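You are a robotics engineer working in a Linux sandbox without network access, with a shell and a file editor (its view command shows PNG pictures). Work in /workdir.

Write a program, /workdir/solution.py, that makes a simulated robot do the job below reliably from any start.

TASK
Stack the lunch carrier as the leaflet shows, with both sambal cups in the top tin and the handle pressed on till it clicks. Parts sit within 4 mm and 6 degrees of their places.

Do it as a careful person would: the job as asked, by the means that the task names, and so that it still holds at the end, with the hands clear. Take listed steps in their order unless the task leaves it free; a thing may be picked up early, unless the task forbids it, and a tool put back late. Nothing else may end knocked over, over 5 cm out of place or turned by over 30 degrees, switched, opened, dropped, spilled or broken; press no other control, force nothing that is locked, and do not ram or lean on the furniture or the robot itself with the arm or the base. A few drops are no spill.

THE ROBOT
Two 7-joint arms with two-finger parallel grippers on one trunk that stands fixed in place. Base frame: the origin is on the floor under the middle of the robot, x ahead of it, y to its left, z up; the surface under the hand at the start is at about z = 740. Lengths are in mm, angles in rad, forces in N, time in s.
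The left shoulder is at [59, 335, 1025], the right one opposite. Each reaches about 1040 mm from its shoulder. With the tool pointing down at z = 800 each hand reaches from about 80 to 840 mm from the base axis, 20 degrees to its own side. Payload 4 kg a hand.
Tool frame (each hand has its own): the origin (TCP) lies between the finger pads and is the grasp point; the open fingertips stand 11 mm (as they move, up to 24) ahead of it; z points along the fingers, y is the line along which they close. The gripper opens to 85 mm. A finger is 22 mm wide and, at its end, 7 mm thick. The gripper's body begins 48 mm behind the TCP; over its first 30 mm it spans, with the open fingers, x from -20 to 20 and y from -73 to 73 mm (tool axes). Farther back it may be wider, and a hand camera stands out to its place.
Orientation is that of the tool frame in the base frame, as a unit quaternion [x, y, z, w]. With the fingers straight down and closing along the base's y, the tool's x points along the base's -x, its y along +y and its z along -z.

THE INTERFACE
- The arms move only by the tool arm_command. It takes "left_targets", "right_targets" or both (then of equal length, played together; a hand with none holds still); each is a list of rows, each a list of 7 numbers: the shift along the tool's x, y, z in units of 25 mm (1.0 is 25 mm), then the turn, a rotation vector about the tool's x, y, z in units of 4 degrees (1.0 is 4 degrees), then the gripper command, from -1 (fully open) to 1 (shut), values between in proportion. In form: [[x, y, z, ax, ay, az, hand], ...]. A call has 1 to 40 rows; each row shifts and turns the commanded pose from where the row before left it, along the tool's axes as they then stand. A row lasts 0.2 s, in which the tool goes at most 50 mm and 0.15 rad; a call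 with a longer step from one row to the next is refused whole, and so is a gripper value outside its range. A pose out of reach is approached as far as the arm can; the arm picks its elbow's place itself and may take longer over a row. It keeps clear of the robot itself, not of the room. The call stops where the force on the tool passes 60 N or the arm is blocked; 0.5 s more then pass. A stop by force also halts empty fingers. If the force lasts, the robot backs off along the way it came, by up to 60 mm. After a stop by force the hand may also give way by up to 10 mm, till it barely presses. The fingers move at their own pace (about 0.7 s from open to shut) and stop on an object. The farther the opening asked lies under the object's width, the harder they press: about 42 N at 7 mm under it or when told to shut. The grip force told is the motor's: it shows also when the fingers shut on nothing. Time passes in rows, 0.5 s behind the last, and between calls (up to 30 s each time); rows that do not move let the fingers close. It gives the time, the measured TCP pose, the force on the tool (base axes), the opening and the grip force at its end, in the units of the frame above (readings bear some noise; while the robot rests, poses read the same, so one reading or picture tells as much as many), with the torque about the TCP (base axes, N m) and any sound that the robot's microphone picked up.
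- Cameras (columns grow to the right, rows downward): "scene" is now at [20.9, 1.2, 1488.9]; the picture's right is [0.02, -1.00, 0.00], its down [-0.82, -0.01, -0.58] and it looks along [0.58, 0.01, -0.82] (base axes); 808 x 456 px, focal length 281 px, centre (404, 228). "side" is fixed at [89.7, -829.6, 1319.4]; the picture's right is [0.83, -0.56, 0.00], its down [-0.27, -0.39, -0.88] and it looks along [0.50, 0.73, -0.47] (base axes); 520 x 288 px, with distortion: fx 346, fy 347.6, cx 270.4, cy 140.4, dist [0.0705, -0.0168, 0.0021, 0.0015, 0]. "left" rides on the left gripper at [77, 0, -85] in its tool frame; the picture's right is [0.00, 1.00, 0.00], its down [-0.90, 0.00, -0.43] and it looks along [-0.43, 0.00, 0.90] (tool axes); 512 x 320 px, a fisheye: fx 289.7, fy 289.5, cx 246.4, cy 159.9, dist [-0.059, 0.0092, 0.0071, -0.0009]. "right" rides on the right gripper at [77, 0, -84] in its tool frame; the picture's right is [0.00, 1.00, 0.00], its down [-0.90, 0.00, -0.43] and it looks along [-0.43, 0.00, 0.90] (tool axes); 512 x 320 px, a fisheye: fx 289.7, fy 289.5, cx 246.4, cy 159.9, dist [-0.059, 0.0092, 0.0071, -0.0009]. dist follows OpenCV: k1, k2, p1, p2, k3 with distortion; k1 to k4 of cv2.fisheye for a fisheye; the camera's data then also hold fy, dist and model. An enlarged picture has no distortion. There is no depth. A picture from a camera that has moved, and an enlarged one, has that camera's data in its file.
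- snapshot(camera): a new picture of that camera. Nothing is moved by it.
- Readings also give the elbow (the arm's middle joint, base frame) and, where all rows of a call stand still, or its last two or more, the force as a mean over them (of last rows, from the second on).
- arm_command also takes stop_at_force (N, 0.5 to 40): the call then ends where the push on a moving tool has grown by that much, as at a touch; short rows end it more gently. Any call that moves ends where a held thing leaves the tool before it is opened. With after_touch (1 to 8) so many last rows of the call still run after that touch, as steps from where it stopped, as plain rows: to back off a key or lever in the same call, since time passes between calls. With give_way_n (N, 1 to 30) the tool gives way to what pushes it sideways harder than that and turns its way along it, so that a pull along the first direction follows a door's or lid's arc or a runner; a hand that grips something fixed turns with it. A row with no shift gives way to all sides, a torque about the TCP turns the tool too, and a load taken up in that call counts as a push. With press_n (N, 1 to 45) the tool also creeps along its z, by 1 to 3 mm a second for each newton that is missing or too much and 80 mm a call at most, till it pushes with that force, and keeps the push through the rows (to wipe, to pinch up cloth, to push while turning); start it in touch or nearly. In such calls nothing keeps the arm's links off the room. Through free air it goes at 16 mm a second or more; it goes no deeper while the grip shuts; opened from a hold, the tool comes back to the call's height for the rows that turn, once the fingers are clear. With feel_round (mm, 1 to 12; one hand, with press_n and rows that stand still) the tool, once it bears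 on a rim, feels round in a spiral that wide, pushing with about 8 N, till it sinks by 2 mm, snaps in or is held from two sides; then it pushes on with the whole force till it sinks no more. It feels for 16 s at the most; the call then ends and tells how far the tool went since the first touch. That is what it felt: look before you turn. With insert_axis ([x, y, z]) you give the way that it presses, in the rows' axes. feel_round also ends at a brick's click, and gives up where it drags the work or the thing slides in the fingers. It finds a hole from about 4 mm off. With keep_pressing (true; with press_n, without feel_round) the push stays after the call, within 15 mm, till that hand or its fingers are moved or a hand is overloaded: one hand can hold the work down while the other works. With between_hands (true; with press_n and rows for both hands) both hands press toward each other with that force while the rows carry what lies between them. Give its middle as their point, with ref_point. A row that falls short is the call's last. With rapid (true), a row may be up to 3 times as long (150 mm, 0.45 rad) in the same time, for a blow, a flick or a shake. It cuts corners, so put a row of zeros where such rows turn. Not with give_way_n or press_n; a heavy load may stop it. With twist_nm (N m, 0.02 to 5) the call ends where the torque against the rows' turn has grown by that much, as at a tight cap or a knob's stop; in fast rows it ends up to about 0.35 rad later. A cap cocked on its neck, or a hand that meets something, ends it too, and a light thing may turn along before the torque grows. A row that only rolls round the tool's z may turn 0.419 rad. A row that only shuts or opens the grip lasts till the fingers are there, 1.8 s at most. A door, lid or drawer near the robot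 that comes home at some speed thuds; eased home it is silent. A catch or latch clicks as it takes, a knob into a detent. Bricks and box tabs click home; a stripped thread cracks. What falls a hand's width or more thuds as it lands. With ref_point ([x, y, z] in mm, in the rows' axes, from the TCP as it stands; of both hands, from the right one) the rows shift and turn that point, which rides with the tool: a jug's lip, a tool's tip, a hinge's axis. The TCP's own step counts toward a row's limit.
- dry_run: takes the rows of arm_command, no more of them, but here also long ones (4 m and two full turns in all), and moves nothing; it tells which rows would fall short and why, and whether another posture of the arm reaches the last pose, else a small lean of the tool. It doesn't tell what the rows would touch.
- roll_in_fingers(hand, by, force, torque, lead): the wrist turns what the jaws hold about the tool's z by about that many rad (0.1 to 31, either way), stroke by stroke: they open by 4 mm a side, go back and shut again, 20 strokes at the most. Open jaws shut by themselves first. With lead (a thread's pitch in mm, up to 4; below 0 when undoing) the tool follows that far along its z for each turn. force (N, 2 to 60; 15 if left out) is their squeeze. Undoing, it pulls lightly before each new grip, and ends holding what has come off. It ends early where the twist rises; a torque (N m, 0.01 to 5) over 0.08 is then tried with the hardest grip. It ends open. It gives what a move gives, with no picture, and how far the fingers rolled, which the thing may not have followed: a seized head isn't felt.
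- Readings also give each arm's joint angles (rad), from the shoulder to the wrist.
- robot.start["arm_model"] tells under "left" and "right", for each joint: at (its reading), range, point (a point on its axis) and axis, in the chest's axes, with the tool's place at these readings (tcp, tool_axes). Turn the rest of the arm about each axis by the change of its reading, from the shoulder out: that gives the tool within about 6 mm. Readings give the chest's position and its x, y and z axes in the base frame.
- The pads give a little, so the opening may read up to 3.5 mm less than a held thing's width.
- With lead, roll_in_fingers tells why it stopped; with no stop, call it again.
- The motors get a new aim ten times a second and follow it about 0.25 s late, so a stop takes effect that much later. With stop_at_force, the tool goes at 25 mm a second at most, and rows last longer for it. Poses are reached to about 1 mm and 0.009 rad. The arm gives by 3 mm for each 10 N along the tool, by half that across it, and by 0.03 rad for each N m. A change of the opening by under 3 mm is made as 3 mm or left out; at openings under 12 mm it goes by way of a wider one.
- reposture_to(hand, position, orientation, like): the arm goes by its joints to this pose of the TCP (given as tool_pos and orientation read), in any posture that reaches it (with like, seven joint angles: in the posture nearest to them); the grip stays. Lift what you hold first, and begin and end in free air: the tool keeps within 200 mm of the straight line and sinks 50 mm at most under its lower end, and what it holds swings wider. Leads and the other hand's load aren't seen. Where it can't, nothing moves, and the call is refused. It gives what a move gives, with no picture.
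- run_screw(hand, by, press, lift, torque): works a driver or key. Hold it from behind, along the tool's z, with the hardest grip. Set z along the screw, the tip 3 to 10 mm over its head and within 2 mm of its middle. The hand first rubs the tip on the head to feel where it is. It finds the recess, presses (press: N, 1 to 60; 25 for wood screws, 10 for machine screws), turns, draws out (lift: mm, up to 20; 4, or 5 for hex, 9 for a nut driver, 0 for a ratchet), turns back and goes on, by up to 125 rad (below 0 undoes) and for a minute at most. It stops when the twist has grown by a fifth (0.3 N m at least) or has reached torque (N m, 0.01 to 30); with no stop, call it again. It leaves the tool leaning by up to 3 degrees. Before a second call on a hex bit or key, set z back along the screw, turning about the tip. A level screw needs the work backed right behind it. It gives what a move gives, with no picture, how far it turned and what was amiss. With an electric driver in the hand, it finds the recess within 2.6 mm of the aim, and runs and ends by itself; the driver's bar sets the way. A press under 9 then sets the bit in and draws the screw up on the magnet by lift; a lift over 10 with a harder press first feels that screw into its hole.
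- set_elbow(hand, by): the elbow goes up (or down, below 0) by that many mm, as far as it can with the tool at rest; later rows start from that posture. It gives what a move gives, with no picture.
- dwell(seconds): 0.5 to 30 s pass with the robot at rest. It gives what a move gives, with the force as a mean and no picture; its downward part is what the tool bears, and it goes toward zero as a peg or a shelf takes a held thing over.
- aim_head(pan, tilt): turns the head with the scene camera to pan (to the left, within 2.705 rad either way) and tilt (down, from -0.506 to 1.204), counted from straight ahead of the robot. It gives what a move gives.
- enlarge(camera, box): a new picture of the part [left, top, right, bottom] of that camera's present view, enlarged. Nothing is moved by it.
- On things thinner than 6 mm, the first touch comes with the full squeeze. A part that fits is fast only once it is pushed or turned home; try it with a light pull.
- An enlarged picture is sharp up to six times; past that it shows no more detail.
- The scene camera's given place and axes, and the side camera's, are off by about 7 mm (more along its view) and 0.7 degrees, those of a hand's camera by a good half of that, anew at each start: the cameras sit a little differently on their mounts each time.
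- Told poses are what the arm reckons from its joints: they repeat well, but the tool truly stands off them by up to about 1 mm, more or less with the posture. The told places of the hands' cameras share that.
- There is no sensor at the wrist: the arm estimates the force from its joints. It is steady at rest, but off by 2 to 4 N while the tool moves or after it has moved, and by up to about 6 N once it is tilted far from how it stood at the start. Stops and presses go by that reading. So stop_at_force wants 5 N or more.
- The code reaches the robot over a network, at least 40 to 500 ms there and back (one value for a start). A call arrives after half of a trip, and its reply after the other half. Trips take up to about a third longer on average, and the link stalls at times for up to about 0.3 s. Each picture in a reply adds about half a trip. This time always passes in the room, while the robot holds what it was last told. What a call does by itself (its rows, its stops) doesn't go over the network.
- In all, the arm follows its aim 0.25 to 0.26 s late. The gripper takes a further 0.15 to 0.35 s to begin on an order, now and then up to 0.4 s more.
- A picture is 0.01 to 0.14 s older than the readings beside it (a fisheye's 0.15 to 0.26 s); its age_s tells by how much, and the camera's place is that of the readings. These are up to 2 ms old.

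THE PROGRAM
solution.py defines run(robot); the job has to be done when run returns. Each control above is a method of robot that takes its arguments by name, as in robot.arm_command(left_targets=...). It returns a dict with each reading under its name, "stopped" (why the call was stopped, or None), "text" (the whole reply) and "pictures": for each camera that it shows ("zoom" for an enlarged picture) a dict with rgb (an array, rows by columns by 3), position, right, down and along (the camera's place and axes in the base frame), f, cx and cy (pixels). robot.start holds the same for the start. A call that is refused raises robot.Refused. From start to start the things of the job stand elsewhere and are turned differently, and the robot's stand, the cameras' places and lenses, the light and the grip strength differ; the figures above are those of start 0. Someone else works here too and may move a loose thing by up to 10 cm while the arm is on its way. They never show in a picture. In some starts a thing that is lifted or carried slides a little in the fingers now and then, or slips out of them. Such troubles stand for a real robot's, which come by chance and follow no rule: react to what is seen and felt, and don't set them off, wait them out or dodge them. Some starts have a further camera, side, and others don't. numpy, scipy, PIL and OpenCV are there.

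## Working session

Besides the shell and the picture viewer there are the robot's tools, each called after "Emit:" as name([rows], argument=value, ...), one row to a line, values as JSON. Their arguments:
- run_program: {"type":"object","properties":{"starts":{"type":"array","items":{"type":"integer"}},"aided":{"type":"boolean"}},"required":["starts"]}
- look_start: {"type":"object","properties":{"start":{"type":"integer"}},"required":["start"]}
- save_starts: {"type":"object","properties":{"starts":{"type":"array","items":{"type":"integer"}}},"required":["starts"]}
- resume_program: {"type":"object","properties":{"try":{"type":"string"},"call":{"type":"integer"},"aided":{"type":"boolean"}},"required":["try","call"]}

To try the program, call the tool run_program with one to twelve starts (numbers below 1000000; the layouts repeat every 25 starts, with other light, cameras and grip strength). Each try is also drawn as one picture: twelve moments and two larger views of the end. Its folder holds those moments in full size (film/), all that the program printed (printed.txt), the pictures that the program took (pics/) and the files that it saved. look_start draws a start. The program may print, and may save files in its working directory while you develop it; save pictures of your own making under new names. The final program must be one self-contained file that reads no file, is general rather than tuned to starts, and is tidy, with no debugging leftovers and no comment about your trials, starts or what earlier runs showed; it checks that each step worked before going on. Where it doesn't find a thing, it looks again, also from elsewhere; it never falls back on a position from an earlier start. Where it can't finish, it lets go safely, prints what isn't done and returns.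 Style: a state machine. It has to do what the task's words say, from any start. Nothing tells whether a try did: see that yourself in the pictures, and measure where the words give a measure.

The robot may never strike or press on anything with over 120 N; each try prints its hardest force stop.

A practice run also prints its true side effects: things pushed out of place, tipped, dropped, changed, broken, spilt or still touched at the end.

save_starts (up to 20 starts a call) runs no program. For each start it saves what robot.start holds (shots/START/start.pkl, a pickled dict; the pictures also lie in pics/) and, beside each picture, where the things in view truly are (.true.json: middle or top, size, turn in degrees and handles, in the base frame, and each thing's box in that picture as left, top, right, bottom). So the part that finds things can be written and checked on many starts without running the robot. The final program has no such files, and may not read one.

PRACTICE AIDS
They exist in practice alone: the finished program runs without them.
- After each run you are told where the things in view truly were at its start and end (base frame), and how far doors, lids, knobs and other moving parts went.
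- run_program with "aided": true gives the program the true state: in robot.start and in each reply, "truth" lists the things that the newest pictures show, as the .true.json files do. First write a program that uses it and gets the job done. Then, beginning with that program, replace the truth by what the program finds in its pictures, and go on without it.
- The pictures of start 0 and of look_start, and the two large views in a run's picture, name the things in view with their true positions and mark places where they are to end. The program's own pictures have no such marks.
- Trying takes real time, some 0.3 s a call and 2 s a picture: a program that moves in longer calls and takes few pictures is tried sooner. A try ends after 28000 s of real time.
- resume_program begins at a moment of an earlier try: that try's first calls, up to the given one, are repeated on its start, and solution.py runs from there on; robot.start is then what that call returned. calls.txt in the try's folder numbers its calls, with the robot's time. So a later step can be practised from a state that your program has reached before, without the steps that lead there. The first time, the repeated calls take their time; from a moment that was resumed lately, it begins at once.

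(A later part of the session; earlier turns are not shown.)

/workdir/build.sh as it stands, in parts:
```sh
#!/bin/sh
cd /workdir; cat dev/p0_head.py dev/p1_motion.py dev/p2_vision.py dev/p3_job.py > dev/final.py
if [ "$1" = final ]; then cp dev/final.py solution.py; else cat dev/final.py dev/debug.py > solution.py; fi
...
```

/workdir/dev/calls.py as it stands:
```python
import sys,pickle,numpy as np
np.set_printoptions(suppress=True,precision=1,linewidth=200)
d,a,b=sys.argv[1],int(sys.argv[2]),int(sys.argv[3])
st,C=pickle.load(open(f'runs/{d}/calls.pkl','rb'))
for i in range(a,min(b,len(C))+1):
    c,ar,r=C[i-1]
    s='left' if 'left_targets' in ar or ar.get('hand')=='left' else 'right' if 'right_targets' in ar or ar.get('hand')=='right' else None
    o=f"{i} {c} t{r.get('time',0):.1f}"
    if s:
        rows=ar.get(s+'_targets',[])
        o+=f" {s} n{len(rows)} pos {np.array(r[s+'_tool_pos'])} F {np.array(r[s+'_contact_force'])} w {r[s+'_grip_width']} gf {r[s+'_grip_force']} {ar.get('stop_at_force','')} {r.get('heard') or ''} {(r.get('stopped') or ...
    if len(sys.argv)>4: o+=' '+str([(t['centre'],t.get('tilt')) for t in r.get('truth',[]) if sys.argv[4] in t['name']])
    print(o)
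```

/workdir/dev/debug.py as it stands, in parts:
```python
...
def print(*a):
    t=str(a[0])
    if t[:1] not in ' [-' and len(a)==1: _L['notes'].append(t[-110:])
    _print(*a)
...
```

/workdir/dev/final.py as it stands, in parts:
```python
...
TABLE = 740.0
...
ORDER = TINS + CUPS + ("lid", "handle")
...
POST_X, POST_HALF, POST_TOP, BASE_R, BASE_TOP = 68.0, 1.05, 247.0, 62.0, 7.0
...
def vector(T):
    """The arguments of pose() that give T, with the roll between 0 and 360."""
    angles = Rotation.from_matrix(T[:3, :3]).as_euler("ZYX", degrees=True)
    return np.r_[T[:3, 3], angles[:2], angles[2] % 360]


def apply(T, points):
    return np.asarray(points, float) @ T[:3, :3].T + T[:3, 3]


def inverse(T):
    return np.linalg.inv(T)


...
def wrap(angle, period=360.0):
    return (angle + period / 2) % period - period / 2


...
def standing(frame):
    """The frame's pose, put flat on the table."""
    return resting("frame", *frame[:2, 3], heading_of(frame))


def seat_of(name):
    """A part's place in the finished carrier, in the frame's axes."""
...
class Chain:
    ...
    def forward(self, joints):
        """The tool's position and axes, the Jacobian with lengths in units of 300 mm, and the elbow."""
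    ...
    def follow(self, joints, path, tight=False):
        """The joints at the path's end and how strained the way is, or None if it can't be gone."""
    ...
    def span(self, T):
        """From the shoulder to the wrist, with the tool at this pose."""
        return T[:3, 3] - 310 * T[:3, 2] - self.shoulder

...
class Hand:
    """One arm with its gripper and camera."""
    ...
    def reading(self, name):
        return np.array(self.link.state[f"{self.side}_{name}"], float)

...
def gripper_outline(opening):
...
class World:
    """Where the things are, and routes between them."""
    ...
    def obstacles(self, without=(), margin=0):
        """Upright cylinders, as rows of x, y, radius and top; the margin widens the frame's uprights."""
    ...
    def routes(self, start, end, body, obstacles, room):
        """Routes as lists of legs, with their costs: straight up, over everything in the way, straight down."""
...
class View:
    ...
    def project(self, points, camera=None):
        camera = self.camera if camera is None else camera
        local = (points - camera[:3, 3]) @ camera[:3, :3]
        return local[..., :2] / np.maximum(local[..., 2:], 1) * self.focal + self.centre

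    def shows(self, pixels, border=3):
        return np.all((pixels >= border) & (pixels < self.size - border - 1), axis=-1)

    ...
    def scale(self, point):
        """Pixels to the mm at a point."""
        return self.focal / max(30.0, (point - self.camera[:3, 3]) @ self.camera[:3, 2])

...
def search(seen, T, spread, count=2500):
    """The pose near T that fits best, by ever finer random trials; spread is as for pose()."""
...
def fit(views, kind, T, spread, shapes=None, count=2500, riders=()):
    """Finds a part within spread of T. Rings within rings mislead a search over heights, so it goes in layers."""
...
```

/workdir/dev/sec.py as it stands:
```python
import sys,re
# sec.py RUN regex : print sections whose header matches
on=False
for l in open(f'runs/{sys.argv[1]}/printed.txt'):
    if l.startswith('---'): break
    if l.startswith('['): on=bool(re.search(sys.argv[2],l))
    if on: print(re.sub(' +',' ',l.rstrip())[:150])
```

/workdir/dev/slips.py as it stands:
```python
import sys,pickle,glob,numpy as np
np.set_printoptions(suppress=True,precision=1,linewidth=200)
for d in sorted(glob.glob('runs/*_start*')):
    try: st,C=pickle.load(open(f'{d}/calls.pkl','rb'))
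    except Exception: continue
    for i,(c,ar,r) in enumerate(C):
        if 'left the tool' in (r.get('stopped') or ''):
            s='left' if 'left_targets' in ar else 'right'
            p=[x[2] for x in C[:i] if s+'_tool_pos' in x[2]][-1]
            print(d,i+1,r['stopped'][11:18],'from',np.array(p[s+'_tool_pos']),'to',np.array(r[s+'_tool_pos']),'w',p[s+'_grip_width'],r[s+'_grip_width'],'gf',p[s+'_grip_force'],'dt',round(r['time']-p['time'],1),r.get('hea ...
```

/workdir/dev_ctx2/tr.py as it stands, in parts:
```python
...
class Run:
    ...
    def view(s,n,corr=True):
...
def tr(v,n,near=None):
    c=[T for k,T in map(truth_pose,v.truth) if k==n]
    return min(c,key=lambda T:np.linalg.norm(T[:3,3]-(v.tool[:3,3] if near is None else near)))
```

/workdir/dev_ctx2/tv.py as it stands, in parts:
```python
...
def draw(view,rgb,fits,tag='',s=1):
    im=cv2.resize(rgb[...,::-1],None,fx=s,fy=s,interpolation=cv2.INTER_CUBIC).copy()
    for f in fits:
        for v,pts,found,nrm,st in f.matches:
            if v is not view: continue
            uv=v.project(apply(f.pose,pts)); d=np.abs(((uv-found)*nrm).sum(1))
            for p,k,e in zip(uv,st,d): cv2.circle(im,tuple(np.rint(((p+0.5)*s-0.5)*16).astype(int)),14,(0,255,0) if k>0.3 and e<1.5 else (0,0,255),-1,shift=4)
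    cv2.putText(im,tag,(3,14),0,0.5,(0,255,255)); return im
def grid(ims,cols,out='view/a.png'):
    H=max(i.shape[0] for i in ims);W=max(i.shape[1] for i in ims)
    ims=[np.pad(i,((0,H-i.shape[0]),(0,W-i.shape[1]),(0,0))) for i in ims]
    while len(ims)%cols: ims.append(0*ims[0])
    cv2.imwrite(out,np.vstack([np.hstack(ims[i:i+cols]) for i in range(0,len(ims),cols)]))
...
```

```bash
cd /workdir; python3 dev/calls.py 010_start21 314 324 cup | cut -c1-260; echo; python3 dev/calls.py 013_start6 273 280 handle | cut -c1-260;  echo; python3 dev/calls.py 011_start21 384 390 handle | cut -c1-260; python3 dev/calls.py 011_start19 266 272 lid | cut -c1-260; python3 dev/calls.py 010_start21 178 183 '' | cut -c1-100; python3 -c "
import pickle
st,C=pickle.load(open('runs/013_start2/calls.pkl','rb'))
print(C[223][2]['text']); print(C[223][2]['truth'])"
```

```text
314 enlarge t0.0 [([340.0, 498.0, 1100.0], 5), ([462.0, 29.0, 932.0], 0)]
315 arm_command t746.9 left n26 pos [650.8  59.1 801.4] F [ 1.5 -1.9 -0.8] w 42.3 gf 6.8    [([655.0, 59.0, 782.0], 1), ([462.0, 29.0, 932.0], 0)]
316 enlarge t0.0 [([655.0, 59.0, 782.0], 1), ([462.0, 29.0, 932.0], 0)]
317 arm_command t751.6 left n26 pos [ 455.2  337.5 1023.2] F [ 1.4 -0.9  0.2] w 39.6 gf 0.2  thud stopped in row 17 (left hand): the held thing left the tool; the comma [([512.0, 449.0, 761.0], 83), ([462.0, 29.0, 932.0], 0)]
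318 arm_command t755.0 left n13 pos [ 340.3  499.9 1120.1] F [ 1.8 -2.5 -0.4] w 39.6 gf 0.1    [([421.0, 482.0, 761.0], 83), ([462.0, 29.0, 932.0], 0)]
319 enlarge t0.0 [([421.0, 482.0, 761.0], 83), ([462.0, 29.0, 932.0], 0)]
320 enlarge t0.0 [([421.0, 482.0, 761.0], 83), ([462.0, 29.0, 932.0], 0)]
321 arm_command t764.0 right n21 pos [ 471.   138.3 1049.6] F [ 1.5 -1.2  0. ] w 84.8 gf 0.1    [([421.0, 482.0, 761.0], 83), ([462.0, 29.0, 932.0], 0)]
322 enlarge t0.0 [([421.0, 482.0, 761.0], 83), ([462.0, 29.0, 932.0], 0)]
323 arm_command t770.6 right n21 pos [ 336.7 -499.9 1120. ] F [2.2 1.  0.3] w 84.8 gf 0.0    [([421.0, 482.0, 761.0], 83), ([462.0, 29.0, 932.0], 0)]
324 arm_command t776.6 left n26 pos [647.7  58.5 797.6] F [ 1.5 -1.1  0. ] w 39.6 gf 0.1    [([421.0, 482.0, 761.0], 83), ([462.0, 29.0, 932.0], 0)]

273 arm_command t595.9 left n7 pos [700.7 421.6 785.3] F [ 0.8 -1.1 -0.9] w 15.6 gf 40.6    [([725.0, 421.0, 770.0], 93)]
274 enlarge t0.0 [([725.0, 421.0, 770.0], 93)]
275 arm_command t599.2 left n30 pos [524.2 312.7 953.8] F [0.5 0.5 0.7] w 0.0 gf 33.0  thud stopped in row 12 (left hand): the held thing left the tool; the comma [([480.0, 327.0, 750.0], 94)]
276 arm_command t600.5 left n1 pos [524.2 312.6 954.1] F [1.1 0.7 1. ] w 31.9 gf 0.1    [([480.0, 327.0, 749.0], 93)]
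277 arm_command t602.5 left n7 pos [524.3 312.6 985.7] F [ 0.8 -2.  -1.8] w 31.9 gf 0.0    [([480.0, 327.0, 749.0], 93)]
278 arm_command t605.5 left n12 pos [ 339.8  500.  1120.9] F [-0.2 -2.4  2.1] w 31.9 gf 0.1    [([480.0, 327.0, 749.0], 93)]
279 enlarge t0.0 [([480.0, 327.0, 749.0], 93)]
280 enlarge t0.0 [([480.0, 327.0, 749.0], 93)]

384 arm_command t815.2 right n7 pos [649.1 -78.7 783.6] F [-0.2  0.2 -2.4] w 15.6 gf 33.0    [([633.0, -62.0, 769.0], 93)]
385 enlarge t0.0 [([633.0, -62.0, 769.0], 93)]
386 arm_command t818.0 right n31 pos [650.1 -78.  954.9] F [ 1.8  0.  -0.5] w 0.0 gf 25.7  thud stopped in row 8 (right hand): the held thing left the tool; the comma [([621.0, -46.0, 751.0], 91)]
387 arm_command t819.7 right n1 pos [650.4 -78.3 954.7] F [ 1.8 -0.1 -0.9] w 32.0 gf 0.1    [([623.0, -48.0, 749.0], 93)]
388 arm_command t821.9 right n7 pos [650.1 -78.2 987. ] F [ 1.4 -0.1 -1.9] w 32.0 gf 0.0    [([623.0, -48.0, 749.0], 93)]
389 arm_command t826.4 right n18 pos [ 339.8 -500.4 1119.6] F [0.4 1.  0.6] w 32.0 gf 0.0    [([623.0, -48.0, 749.0], 93)]
390 enlarge t0.0 [([623.0, -48.0, 749.0], 93)]
266 arm_command t541.4 left n7 pos [ 479.  -204.6  798.5] F [-0.7  0.  -2.1] w 21.6 gf 38.8    [([484.0, -203.0, 774.0], 0)]
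267 enlarge t0.0 [([484.0, -203.0, 774.0], 0)]
268 arm_command t543.3 left n28 pos [ 478.8 -203.9  911.1] F [-0.2  2.1  1.4] w 0.0 gf 30.8   stopped in row 6 (left hand): the held thing left the tool; the comman [([487.0, -202.0, 756.0], 0)]
269 arm_command t544.7 left n1 pos [ 478.7 -203.9  911.2] F [-0.3  2.1  1.2] w 45.1 gf 0.0    [([487.0, -202.0, 756.0], 0)]
270 arm_command t546.6 left n7 pos [ 479.1 -204.3  943.4] F [-0.4  0.4  0.7] w 45.1 gf 0.0    [([487.0, -202.0, 756.0], 0)]
271 arm_command t551.8 left n23 pos [ 340.1  500.3 1120. ] F [ 1.5 -0.8  1.3] w 45.1 gf 0.0    [([487.0, -202.0, 756.0], 0)]
272 enlarge t0.0 [([487.0, -202.0, 756.0], 0)]
178 arm_command t419.2 left n7 pos [416.2 248.4 811.4] F [ 1.  -1.7 -2.1] w 4.1 gf 30.8    [([463.0,
179 enlarge t0.0 [([463.0, 0.0, 863.0], 0), ([463.0, -1.0, 767.0], 0), ([462.0, -1.0, 809.0], 0), ([
180 arm_command t421.2 left n23 pos [416.5 247.8 886.7] F [ 1.3 -0.5 -1. ] w 0.0 gf 26.8   stopped i
181 arm_command t422.7 left n1 pos [416.5 247.7 886.4] F [ 1.2 -0.4 -1. ] w 18.0 gf 0.1    [([463.0,
182 arm_command t424.9 left n7 pos [416.  247.9 918.5] F [ 0.6 -0.5 -0.9] w 18.0 gf 0.1    [([463.0,
183 arm_command t429.7 left n20 pos [ 339.   500.5 1120.4] F [ 1.6 -1.3 -1.6] w 18.0 gf 0.0    [([46
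time: 498.0
left_tool_pos: [518.7, -12.5, 1036.6]
left_orientation: [0.881, 0.473, 0.001, -0.002]
left_contact_force: [-0.3, -1.8, 1.6]
left_torque: [0.31, -0.11, 0.18]
left_grip_width: 40.0
left_grip_force: 0.0
left_joint angles: [0.764, 0.665, 0.279, 0.948, -0.168, 1.548, -1.525]
left_elbow: [252.2, 153.1, 1354.9]
right_tool_pos: [340.1, -499.9, 1120.1]
right_orientation: [0.675, 0.738, -0.001, 0.0]
right_contact_force: [-0.8, 0.0, 0.0]
right_torque: [-0.02, -0.12, 0.07]
right_grip_width: 50.1
right_grip_force: 0.1
right_joint angles: [0.066, 0.021, 0.635, 1.604, -0.01, 1.522, 2.229]
right_elbow: [73.0, -335.9, 1445.0]
left joints allow a turn about the tool's z of: [5.061, -1.745]
chest position: [-0.1, -0.1, 1024.9]
chest axes: [[1.0, 0.0, 0.0001], [0.0, 1.0, 0.0], [-0.0001, 0.0, 1.0]]
head pan, tilt: [0.002, 0.899]
heard: thud
stopped in row 15 (left hand): the held thing left the tool; the commanded pose is now the measured one
[{'name': 'lunch carrier frame', 'centre': [595.0, 136.0, 863.0], 'size': [139.0, 124.0, 247.0], 'yaw': 97.0, 'tilt': 0, 'foot_top_z': [740.0, 987.0]}, {'name': 'green lunch tin', 'centre': [595.0, 136.0, 767.0], 'size': [147.0, 120.0, 46.0], 'yaw': -82.0, 'tilt': 0, 'foot_top_z': [744.0, 790.0]}, {'name': 'yellow lunch tin', 'centre': [594.0, 136.0, 809.0], 'size': [147.0, 120.0, 46.0], 'yaw': 97.0, 'tilt': 0, 'foot_top_z': [786.0, 832.0]}, {'name': 'blue lunch tin', 'centre': [594.0, 136.0, 851.0], 'size': [147.0, 120.0, 46.0], 'yaw': 97.0, 'tilt': 0, 'foot_top_z': [828.0, 874.0]}, {'name': 'pink lunch tin', 'centre': [595.0, 135.0, 893.0], 'size': [147.0, 120.0, 46.0], 'yaw': 97.0, 'tilt': 0, 'foot_top_z': [870.0, 916.0]}, {'name': 'cream lunch tin', 'centre': [594.0, 136.0, 935.0], 'size': [147.0, 120.0, 46.0], 'yaw': -83.0, 'tilt': 0, 'foot_top_z':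 [912.0, 958.0]}, {'name': 'sambal cup', 'centre': [592.0, 166.0, 932.0], 'size': [44.0, 44.0, 27.0], 'yaw': 151.0, 'tilt': 0, 'foot_top_z': [919.0, 946.0]}, {'name': 'sambal cup', 'centre': [319.0, 85.0, 766.0], 'size': [44.0, 44.0, 27.0], 'yaw': 41.0, 'tilt': 80, 'foot_top_z': [738.0, 794.0]}, {'name': 'lunch carrier lid', 'centre': [361.0, -321.0, 756.0], 'size': [122.0, 122.0, 32.0], 'yaw': -72.0, 'tilt': 0, 'foot_top_z': [740.0, 772.0]}, {'name': 'lunch carrier handle', 'centre': [553.0, 561.0, 749.0], 'size': [147.0, 20.0, 64.0], 'yaw': -70.0, 'tilt': 93, 'foot_top_z': [737.0, 762.0]}, {'name': 'lunch carrier leaflet', 'centre': [856.0, 88.0, 873.0], 'size': [420.0, 193.0, 265.0], 'yaw': -90.0, 'tilt': 0, 'foot_top_z': [740.0, 1005.0]}]
```

```bash
cd /workdir; python3 dev/sec.py 013_start8 'handle (carry|press|release|inspect)|None'; python3 dev/calls.py 013_start8 264 277; python3 dev/sec.py 013_start6 'green (align|recover|survey|measure|carry)'; for s in 1 4 5 6; do echo $s; n=$(grep -o '#[0-9]*\] handle press' runs/013_start$s/printed.txt | tr -dc 0-9); python3 dev/calls.py 013_start$s $((n+1)) $((n+10)) | cut -c1-120; done
```

```text
[548s #249] handle carry
[576s #266] handle press
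 heard snap
 off [-0.5 -1.3 0.8 0.2 -0.2 0.2] F [ 1.7 -0.9 -5.2] w 16.0
[598s #274] handle release
[602s #276] handle inspect
 fit#277 handle s3 sup 0.86 d [-0.8 -1.5 0.2 -0.4 0.3 -0.5] err [ 2.3 -1.3 0.2] -0.3
[602s #277] None finish
end, finish: no way up for the left arm
The lunch carrier is stacked and its handle has clicked.
264 arm_command t572.8 left n8 pos [ 587.9   69.7 1035. ] F [2.1 0.3 0.8] w 16.0 gf 34.2 6  
265 enlarge t0.0
266 arm_command t575.8 left n8 pos [ 588.    68.9 1028.7] F [ 0.6 -1.4  0.4] w 16.0 gf 35.1 7  stopped in row 8 (left hand): the force on the tool changed by as much
267 arm_command t578.5 left n10 pos [ 588.9   68.7 1026.8] F [ 1.6 -0.7 13.4] w 16.0 gf 34.8   
268 arm_command t580.6 left n7 pos [ 588.4   68.8 1027.7] F [ 1.9 -1.7  1. ] w 16.0 gf 34.9   
269 arm_command t583.5 left n11 pos [ 588.5   68.6 1026.7] F [ 4.2 -1.  15.5] w 16.0 gf 35.1   
270 arm_command t585.7 left n8 pos [ 587.7   69.  1028.9] F [ 3.3 -2.5 -1.2] w 16.0 gf 35.4   
271 arm_command t588.9 left n12 pos [ 588.7   68.6 1025.1] F [ 1.9 -0.7 20.2] w 16.0 gf 34.5  snap 
272 arm_command t591.4 left n9 pos [ 588.    69.4 1026.5] F [ 1.9 -1.4 -2.9] w 16.0 gf 34.6   
273 arm_command t594.6 left n13 pos [ 589.4   68.1 1025.3] F [ 5.2 -1.3 23.1] w 15.7 gf 34.9   
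274 arm_command t597.5 left n11 pos [ 588.4   69.  1026.5] F [ 1.7 -0.9 -5.2] w 16.0 gf 34.5   
275 arm_command t599.8 left n1 pos [ 589.5   68.4 1026.1] F [-1.3 -0.4  1.1] w 31.7 gf 0.0   
276 arm_command t602.5 left n10 pos [ 535.6  115.9 1025.7] F [0.5 0.7 1.5] w 31.7 gf 0.1   
277 enlarge t0.0
[1s #1] green survey
 seen 10 of 10 missing set()
[56s #19] green measure
 fit#22 frame s5 sup 0.26 d [ 1.8 -2.1 0.7 2.1 0. 0. ] err [-27.3 1.2 1.2] 2.6
 fit#22 frame s20 sup 0.62 d [ 26.7 -10.3 -0.9 4.2 0. 0. ] err [-2.1 -6. -0.4] 4.7
 fit#22 frame s3 sup 0.76 d [ 2.1 0.7 -1. -0.2 0. 0. ] err [-0.1 -5. -0.5] 4.5
 scene [ 0.65 -1.43 -8.99 0.19 0.26 1.05]
[66s #22] green survey
 seen 10 of 10 missing set()
[96s #34] green carry
[109s #36] green align
 fit#38 tin s2 sup 0.96 d [-0. -0.4 -0.2 0.8 -1.1 -0.4] err [-0.4 -0.6 -1.5] 1.2
 fit#38 frame s4 sup 0.49 d [ 0.8 -1.5 0.7 0. 0. 0. ] err [ 0.9 -6.5 1.2] 4.5
 fit#38 frame s14 sup 0.56 d [-3.4 -2.6 3.7 0. 0. 0. ] err [-3.2 -8. 4.2] 4.5
 fit#38 frame s3 sup 0.41 d [-0.3 3.6 0. 0. 0. 0. ] err [-4. -4.4 0.5] 4.5
green, align: the carrier is not where it was last seen
[109s #38] green recover
[109s #38] green survey
 seen 9 of 9 missing set()
[115s #41] green measure
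 fit#43 frame s5 sup 0.85 d [-1.2 0.6 -1.3 -0. 0. 0. ] err [-0.2 -0.6 -0.8] 0.2
 fit#43 frame s3 sup 0.87 d [-0. 0.3 -1.5 0. 0. 0. ] err [-0.2 -0.3 -1. ] 0.3
 scene [ 0.65 -1.43 -8.99 0.19 0.26 1.05]
[128s #43] green carry
[138s #45] green align
 fit#47 tin s2 sup 0.96 d [-0.3 0.4 0.6 -0.6 0.7 0.3] err [-0.7 -0.4 -0.7] 0.6
 fit#47 frame s4 sup 0.91 d [ 0.2 -1.5 0.7 0. 0. 0. ] err [ 0. -1.8 1.2] 0.3
 fit#47 frame s3 sup 0.95 d [0.3 0.4 0. 0. 0. 0. ] err [ 0.3 -1.4 0.5] 0.3
 off [ -0.1 0.1 -105.9 0.2 -0. -0. ] F [ 0.5 0.8 -2.8] w 4.0
1
283 arm_command t670.3 left n10 pos [ 615.7  -40.7 1026. ] F [ 0.4  0.5 10.8] w 16.0 gf 37.1   
284 arm_command t672.4 left n7 pos [ 615.6  -40.8 1026.4] F [ 1.8  0.1 -0.4] w 16.0 gf 36.6   
285 arm_command t675.4 left n11 pos [ 616.5  -40.5 1025.5] F [-0.9  0.  17.2] w 16.0 gf 36.5   
286 arm_command t677.9 left n8 pos [ 616.3  -40.6 1026.6] F [ 0.1 -0.4 -0.9] w 16.0 gf 37.5   
287 arm_command t681.1 left n12 pos [ 616.1  -39.9 1025.1] F [-0.9 -0.7 18.4] w 16.0 gf 36.9   
288 arm_command t683.6 left n9 pos [ 616.2  -40.8 1025.4] F [ 3.   0.8 -3.2] w 16.0 gf 37.2  snap 
289 arm_command t687.0 left n13 pos [ 616.7  -40.8 1024.7] F [ 2.3 -0.2 21.4] w 16.0 gf 36.4   
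290 arm_command t690.0 left n11 pos [ 615.7  -39.8 1025.8] F [ 0.8  0.2 -6.2] w 16.0 gf 36.9   
291 arm_command t692.2 left n1 pos [ 616.7  -40.8 1025.5] F [-1.   1.4 -0.9] w 31.6 gf 0.1   
292 arm_command t695.0 left n10 pos [ 548.3  -60.6 1026.1] F [ 0.1  0.7 -0.8] w 31.6 gf 0.0   
4
318 arm_command t774.7 left n10 pos [ 565.1   48.3 1025.6] F [-2.  -3.9 19.6] w 15.8 gf 33.5  snap 
319 arm_command t777.0 left n7 pos [ 565.1   48.4 1025.8] F [-2.1 -5.7  5. ] w 15.8 gf 33.5   
320 arm_command t779.9 left n10 pos [ 565.2   48.7 1025.7] F [-3.4 -6.  23.7] w 15.8 gf 34.0   
321 arm_command t782.4 left n8 pos [ 565.5   50.2 1026.4] F [-3.7 -7.5  4.2] w 15.8 gf 33.5   
322 arm_command t784.9 left n1 pos [ 565.2   48.8 1026.2] F [-1.7 -2.1 -0.2] w 31.7 gf 0.0   
323 arm_command t787.8 left n10 pos [ 578.7  122.6 1021.9] F [-3.7 -1.7 -0.4] w 31.7 gf 0.1   
324 enlarge t0.0
325 arm_command t793.7 left n22 pos [ 339.5  500.4 1120.4] F [ 1.7 -0.7  0.9] w 31.7 gf 0.1   
5
259 arm_command t566.5 left n10 pos [ 609.7   67.9 1026.4] F [ 1.6 -0.9 13.6] w 15.9 gf 37.7  snap 
260 arm_command t568.6 left n7 pos [ 609.8   67.9 1026.6] F [ 1.6 -2.6 -0.1] w 15.9 gf 37.9   
261 arm_command t571.2 left n10 pos [ 609.8   67.9 1026.3] F [ 1.3 -0.5 17.9] w 15.9 gf 38.0   
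262 arm_command t573.5 left n8 pos [ 609.8   67.9 1026.6] F [ 1.6 -2.9 -1.5] w 15.9 gf 38.2   
263 arm_command t574.8 left n1 pos [ 609.8   68.9 1028.7] F [ 0.9 -0.4 -0.2] w 32.5 gf 0.1   
264 arm_command t577.5 left n10 pos [ 608.8  139.2 1025.8] F [ 0.8 -0.7  0.6] w 32.5 gf 0.0   
265 enlarge t0.0
266 arm_command t583.1 left n23 pos [ 339.1  499.6 1118.1] F [ 0.4  0.4 -0.4] w 32.5 gf 0.1   
6
302 arm_command t645.0 left n10 pos [ 693.4   36.4 1026.7] F [-1.1 -2.  14.6] w 15.6 gf 40.8   
303 arm_command t646.9 left n7 pos [ 693.6   36.1 1027.3] F [-0.4 -2.7  4.2] w 15.6 gf 40.8   
304 arm_command t649.7 left n11 pos [ 693.3   36.6 1025.9] F [-2.6  0.8 18.2] w 16.1 gf 40.4  snap 
305 arm_command t651.8 left n8 pos [ 693.4   36.5 1026.2] F [-1.5 -0.7  3.1] w 15.6 gf 40.7   
306 arm_command t654.8 left n12 pos [ 693.4   36.4 1025.8] F [-2.4  1.3 21.7] w 16.1 gf 40.3   
307 arm_command t657.1 left n9 pos [ 693.5   36.3 1026.2] F [-1.1 -0.8  2.4] w 15.6 gf 41.2   
308 arm_command t658.3 left n1 pos [ 693.2   36.1 1025.1] F [-0.5 -2.  -0.4] w 32.4 gf 0.0   
309 arm_command t660.8 left n10 pos [ 691.6  105.7 1023.3] F [ 0.6 -1.5  0.1] w 32.4 gf 0.0   
310 enlarge t0.0
311 arm_command t666.2 left n23 pos [ 338.6  500.2 1121.3] F [ 2.2 -1.6  0.5] w 32.4 gf 0.0   
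```

```bash
cd /workdir
cat dev/tr.py; cat dev/tv.py | head -40; cat > dev/tipstat.py <<'E'
import re,glob,numpy as np
for f in sorted(glob.glob('runs/01[3-9]_*/printed.txt')):
    st=''; o=[]
    L=open(f).read().split('\n')
    for i,l in enumerate(L):
        if l.startswith('['): st=l
        if re.search('inspect|measure',st) and 'frame s3' in l:
            m=re.search(r'fit#(\d+) frame s3 sup (\S+) d \[(.*?)\] err \[(.*?)\] (\S+)',l)
            if m:
                e=np.array(m[4].split(),float); a=float(m[5]); d=np.array(m[3].split(),float)
                o.append(f"#{m[1]}:{m[2]} {np.hypot(*e[:2]):.1f}/{a:.1f}"+('!!' if np.hypot(*e[:2])>1.8 or abs(a)>1.3 else ''))
    print(f[5:17],' | '.join(o))
E
python3 dev/tipstat.py
```

```text
exec(open('dev/tv.py').read())
import glob
class Run:
    def __init__(s,d):
        s.d=d; s.start,s.calls=pickle.load(open(d+'/calls.pkl','rb'))
        t=open(d+'/printed.txt').read()
        m=re.findall(r'corr \[array\(\[(.*?)\]\), array\(\[(.*?)\]\)',t); s.corr={k:pose(*eval(v)) for k,v in zip(('left','right'),m[-1])} if m else {}
        m=re.findall(r'scene \[(.*?)\]',t); s.corr['scene']=pose(*map(float,m[-1].split())) if m else np.eye(4)
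        s.files=sorted(glob.glob(d+'/pics/*_zoom.png')); s.z=[i+1 for i,c in enumerate(s.calls) if c[0]=='enlarge']
    def view(s,n,corr=True):
        c,a,r=s.calls[n-1]; p=dict(r['pictures']['zoom']); p['rgb']=cv2.imread(s.files[s.z.index(n)])[...,::-1].copy(); side=a['camera']
        st={}
        for q in s.calls[:n]: st.update(q[2])
        sol=[]
        if side!='scene':
            T=np.eye(4); T[:3,:3]=Rotation.from_quat(st[side+'_orientation']).as_matrix(); T[:3,3]=st[side+'_tool_pos']; sol=[(st[side+'_grip_width'],T)]
        v=View(p,s.corr.get(side,np.eye(4)) if corr else np.eye(4),sol); v.rgb=p['rgb']; v.truth=st.get('truth'); v.tool=sol and sol[0][1]; v.side=side
        return v
def tr(v,n,near=None):
    c=[T for k,T in map(truth_pose,v.truth) if k==n]
    return min(c,key=lambda T:np.linalg.norm(T[:3,3]-(v.tool[:3,3] if near is None else near)))
import pickle,json,time,sys,re
exec(open('dev/p0_head.py').read()+open('dev/p1_motion.py').read()+open('dev/p2_vision.py').read())
np.set_printoptions(suppress=True,linewidth=160)
def truth_pose(t):
    n=t['name']; x,y,z=t['centre']
    if 'handle' in n:
        if t['tilt']>45: T=resting('handle',x,y,t['yaw']); T[2,3]=z-1.2
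        else: T=pose(x,y,z,t['yaw'])
        T[:2,3]+=24*T[:2,2]
        if t['tilt']<=45: T[2,3]+=24
        return 'handle',T
    n=[k for k in TINS+('cup','lid','frame','leaflet') if k in n][0]
    if n=='leaflet': return n,None
    T=resting(n,x,y,t['yaw']); T[2,3]+=(t['foot_top_z'][0]+t['foot_top_z'][1])/2-TABLE-{'frame':123.5,'cup':13.5,'lid':16}.get(n,23)
    return n,T
def draw(view,rgb,fits,tag='',s=1):
    im=cv2.resize(rgb[...,::-1],None,fx=s,fy=s,interpolation=cv2.INTER_CUBIC).copy()
    for f in fits:
        for v,pts,found,nrm,st in f.matches:
            if v is not view: continue
            uv=v.project(apply(f.pose,pts)); d=np.abs(((uv-found)*nrm).sum(1))
            for p,k,e in zip(uv,st,d): cv2.circle(im,tuple(np.rint(((p+0.5)*s-0.5)*16).astype(int)),14,(0,255,0) if k>0.3 and e<1.5 else (0,0,255),-1,shift=4)
    cv2.putText(im,tag,(3,14),0,0.5,(0,255,255)); return im
def grid(ims,cols,out='view/a.png'):
    H=max(i.shape[0] for i in ims);W=max(i.shape[1] for i in ims)
    ims=[np.pad(i,((0,H-i.shape[0]),(0,W-i.shape[1]),(0,0))) for i in ims]
    while len(ims)%cols: ims.append(0*ims[0])
    cv2.imwrite(out,np.vstack([np.hstack(ims[i:i+cols]) for i in range(0,len(ims),cols)]))
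def near_truth(e,n,P):
    c=[truth_pose(t) for t in e['truth']]; c=[T for k,T in c if k==n.split()[0]]
    return min(c,key=lambda T:np.linalg.norm(T[:3,3]-P))
013_start1/p #22:0.54 6.4/-5.1!! | #22:0.93 1.6/0.2 | #54:0.72 2.9/-1.6!! | #82:0.86 1.6/0.2 | #109:0.77 1.2/0.2 | #138:0.94 2.3/0.2!! | #168:0.84 0.9/0.1 | #191:0.82 0.5/0.2 | #236:0.77 1.1/0.3 | #261:0.89 0.7/0.2
013_start2/p #22:0.97 0.2/1.1 | #50:0.97 0.3/0.6 | #79:0.98 0.3/0.8 | #106:0.95 0.5/0.8 | #134:0.90 0.6/0.8 | #162:0.93 0.5/0.7 | #185:0.89 0.4/0.6 | #231:0.84 1.4/2.3!! | #260:0.96 0.0/0.7 | #289:0.95 0.4/0.8 | #318:0.91 0.6/0.7 | #347:0.95 0.7/0.8 | #376:0.89 0.5/0.7 | #405:0.90 0.4/0.8
013_start4/p #22:0.63 1.0/-0.0 | #22:0.76 1.3/0.1 | #52:0.87 0.9/-0.4 | #81:0.66 1.2/-0.5 | #81:0.65 1.3/-0.3 | #110:0.83 1.3/-2.1!! | #151:0.70 2.9/-1.7!! | #178:0.79 0.9/-0.3 | #197:0.74 0.7/-0.7 | #226:0.90 2.0/-0.6!! | #248:0.70 0.4/-0.4 | #273:0.67 0.3/-0.3 | #273:0.67 0.3/-0.3 | #273:0.30 4.3/-16.0!! | #297:0.85 1.2/-0.4
013_start5/p #22:0.56 9.7/6.6!! | #22:0.92 2.4/0.1!! | #50:0.90 0.8/0.4 | #77:0.95 1.3/0.5 | #107:0.84 0.9/0.3 | #135:0.93 1.2/0.4 | #165:0.90 1.1/0.3 | #191:0.72 4.2/1.3!! | #213:0.89 0.8/0.1 | #238:0.84 0.4/0.4
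013_start6/p #22:0.76 5.0/4.5!! | #43:0.87 0.4/0.3 | #60:0.77 0.9/0.1 | #88:0.87 1.1/0.2 | #115:0.90 1.1/0.2 | #144:0.90 0.8/0.2 | #173:0.93 0.7/0.3 | #198:0.91 1.4/0.2 | #239:0.80 0.7/0.2 | #262:0.82 0.9/0.3
013_start8/p #22:0.51 7.1/-5.4!! | #22:0.88 1.3/-0.3 | #51:0.87 1.7/-0.9 | #79:0.84 0.5/0.8 | #107:0.76 1.3/-0.1 | #138:0.77 1.7/-0.4 | #166:0.81 1.3/-0.2 | #189:0.96 0.7/-0.9 | #211:0.94 0.9/-0.8 | #237:0.84 1.2/-0.8
```

```bash
cd /workdir; cat > dev/t20.py <<'E'
exec(open('dev/tr.py').read())
ims=[]
for d,n in (('013_start4',151),('013_start5',191),('013_start6',22),('013_start1',54)):
    R=Run('runs/'+d); v=R.view(n); F=tr(v,'frame'); F=standing(F)
    f=fit([v],'frame',F,(1.5,1.5,1.5,1,0,0),['tips'],1200)
    print(d,n,f.support,wrap(vector(inverse(F)@f.pose)).round(1),v.rgb.shape,v.scale(apply(F,[68,0,247])))
    ims.append(draw(v,v.rgb,[f],f'{d} {n}',s=1))
grid(ims,2)
E
python3 dev/t20.py
```

```text
013_start4 151 0.6802721088435374 [ 0.7 -1.1 -1.5  0.3  0.   0. ] (512, 512, 3) 2.0399071691368595
013_start5 191 0.9290780141843972 [ 0.3  0.7 -1.1  0.1  0.   0. ] (512, 512, 3) 3.23716112650335
013_start6 22 0.8590604026845637 [-0.1  0.  -1.4  0.2  0.   0. ] (512, 512, 3) 2.244523462830057
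013_start1 54 0.851063829787234 [-0.3 -0.5 -0.3 -0.4  0.   0. ] (512, 512, 3) 3.2837009857313237
```

View /workdir/view/a.png

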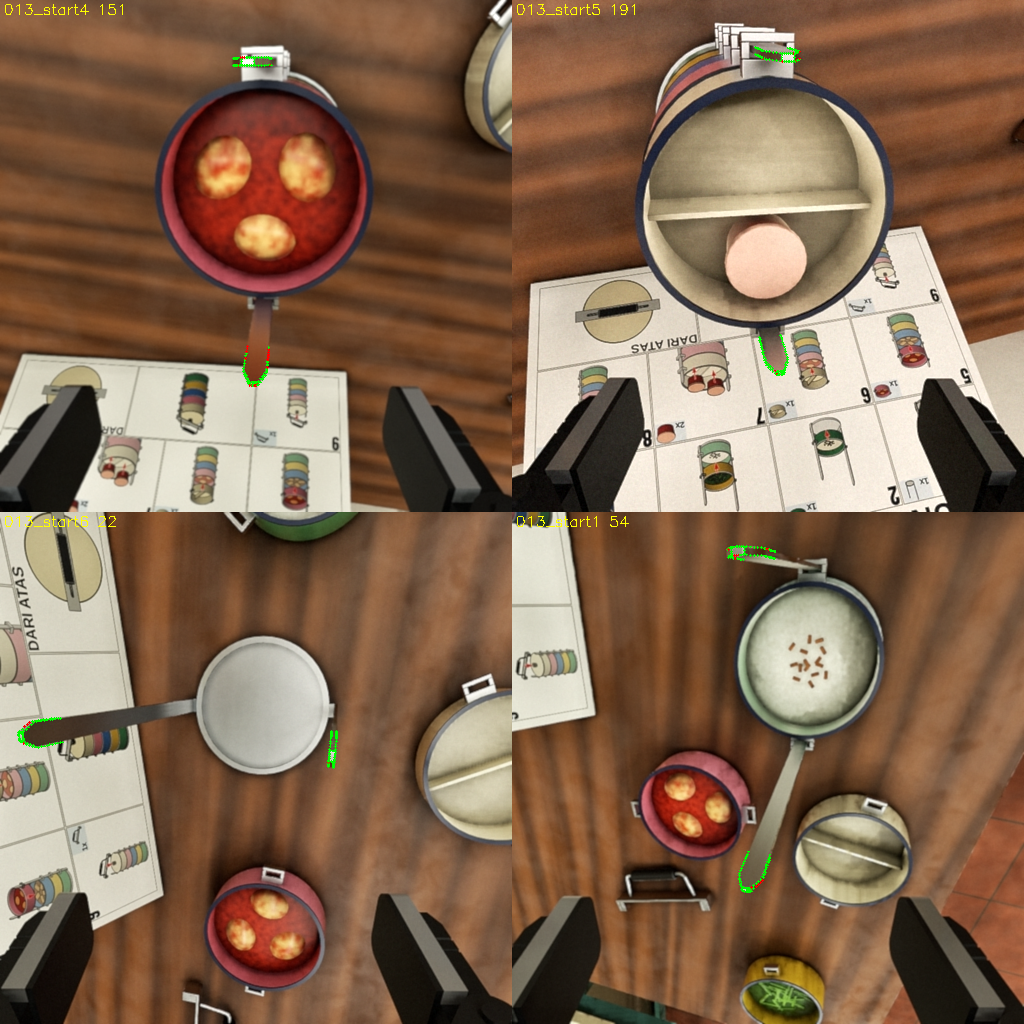

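```bash
cd /workdir; python3 dev/calls.py 013_start4 168 174 pink | cut -c1-250; python3 dev/calls.py 013_start4 168 174 frame | grep -o '\[(.*'; cat > dev/t21.py <<'E'
exec(open('dev/tr.py').read())
exec(open('dev/p3_job.py').read())
class FakeLink:
    def __init__(s,st): s.state=st
R=Run('runs/013_start8'); st=dict(R.start)
h=Hand(FakeLink(st),'left')
for c in R.calls: st.update(c[2])
h.opening=32
w=World(); v=R.view(277); w.frame=standing(tr(v,'frame'))
for n in ORDER: w.stacked[n]=seat_of(n)
print(vector(h.pose),h.joints,h.reading('elbow'),h.chain.forward(h.joints)[3],np.linalg.norm(h.chain.span(h.pose)))
body=gripper_outline(32)
start=h.pose
for share in (0,.25,.5,.75,1):
    t=start.copy(); t[:3,3]+=share*(h.home[:3,3]-start[:3,3]); t[2,3]=TABLE+POST_TOP+170
    if share==1: t=h.home
    for legs,cost in w.routes(start,t,body,w.obstacles(),1.0):
        p=np.concatenate(legs); sp=[np.linalg.norm(h.chain.span(T)) for T in p]
        k=next((k for k in range(1,len(p)+1) if not h.chain.follow(h.joints,p[:k])),None)
        print(share,len(p),round(min(sp)),round(max(sp)),k,k and vector(p[k-1]).round(),k and k>1 and h.chain.follow(h.joints,p[:k-1])[0].round(2)); break
E
python3 dev/t21.py
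```

```text
168 arm_command t419.5 left n9 pos [ 557.5   87.4 1021.4] F [ 1.6 -0.2 -2.3] w 4.0 gf 30.7 6   [([566.0, 30.0, 993.0], 0)]
169 arm_command t421.6 left n6 pos [ 557.3   86.4 1012.9] F [ 1.8  1.2 -1.5] w 4.0 gf 30.4    [([566.0, 29.0, 984.0], 0)]
170 arm_command t424.1 left n8 pos [ 557.3   86.  1003.3] F [ 1.6 -2.7  0. ] w 3.6 gf 30.7 6   [([566.0, 28.0, 975.0], 1)]
171 enlarge t0.0 [([566.0, 29.0, 975.0], 1)]
172 arm_command t428.5 left n18 pos [555.6  87.2 952.7] F [ 0.  -1.9 -0.1] w 4.0 gf 30.8 8  stopped in row 15 (left hand): the force on the tool changed by as muc [([562.0, 29.0, 925.0], 8)]
173 arm_command t430.5 left n17 pos [556.1  87.3 951.6] F [-1.3 -1.3  0.1] w 4.0 gf 30.0 7  stopped in row 5 (left hand): the force on the tool changed by as much [([562.0, 29.0, 925.0], 8)]
174 arm_command t437.0 left n28 pos [ 337.7  497.1 1122.7] F [ 1.1 -0.8 -2. ] w 3.2 gf 30.2    [([279.0, 500.0, 1092.0], 0)]
[([566.0, 27.0, 863.0], 0)]
[([566.0, 27.0, 863.0], 0)]
[([566.0, 27.0, 864.0], 0)]
[([566.0, 27.0, 864.0], 0)]
[([563.0, 28.0, 864.0], 0)]
[([563.0, 29.0, 863.0], 0)]
[([563.0, 29.0, 863.0], 0)]
[ 535.6         115.9        1025.7        -131.75669247    1.39720933  273.82273473] [-0.234  0.859 -0.356  2.512 -2.424  1.607 -1.216] [ 367.   409.1 1301.1] [ 367.11573515  409.18884991 1301.23437824] 249.56333762220402
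0 13 249 273 None None None
0.25 14 244 254 None None None
0.5 16 226 260 4 [ 528.  131. 1056. -132.    1.  274.] [-0.24  0.78 -0.37  2.52 -2.45  1.56 -1.27]
0.75 20 220 315 4 [ 527.  133. 1049. -132.    1.  274.] [-0.24  0.8  -0.37  2.52 -2.44  1.57 -1.26]
1 25 219 522 4 [ 527.  133. 1039. -130.    1.  270.] [-0.24  0.83 -0.36  2.51 -2.43  1.59 -1.24]
```

```bash
cd /workdir; cat > dev/t22.py <<'E'
exec(open('dev/tr.py').read())
R=Run('runs/010_start21'); ims=[]
for n in R.z:
    if n>=316 and len(ims)<4:
        v=R.view(n); c=[t for t in v.truth if 'cup' in t['name']]
        for t in c:
            p=v.project(np.array(t['centre'],float))
            if v.shows(p) and (t['tilt']>20 or n==316):
                s=v.scale(np.array(t['centre'],float)); print(n,v.side,t,s); r=int(45*s); x,y=p.astype(int)
                im=np.pad(v.rgb,((r,r),(r,r),(0,0)))[y:y+2*r,x:x+2*r,::-1]
                ims.append(cv2.resize(im,(300,300),interpolation=cv2.INTER_CUBIC))
grid(ims,4)
E
python3 dev/t22.py
```

```text
316 left {'name': 'sambal cup', 'centre': [655.0, 59.0, 782.0], 'size': [44.0, 44.0, 27.0], 'yaw': 46.0, 'tilt': 1, 'foot_top_z': [768.0, 796.0]} 3.1870761584385088
319 scene {'name': 'sambal cup', 'centre': [421.0, 482.0, 761.0], 'size': [44.0, 44.0, 27.0], 'yaw': -5.0, 'tilt': 83, 'foot_top_z': [731.0, 791.0]} 0.7977673657900836
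327 scene {'name': 'sambal cup', 'centre': [421.0, 482.0, 761.0], 'size': [44.0, 44.0, 27.0], 'yaw': -5.0, 'tilt': 83, 'foot_top_z': [731.0, 791.0]} 0.7977673657900836
332 scene {'name': 'sambal cup', 'centre': [421.0, 482.0, 761.0], 'size': [44.0, 44.0, 27.0], 'yaw': -5.0, 'tilt': 83, 'foot_top_z': [731.0, 791.0]} 0.7977673657900836
```

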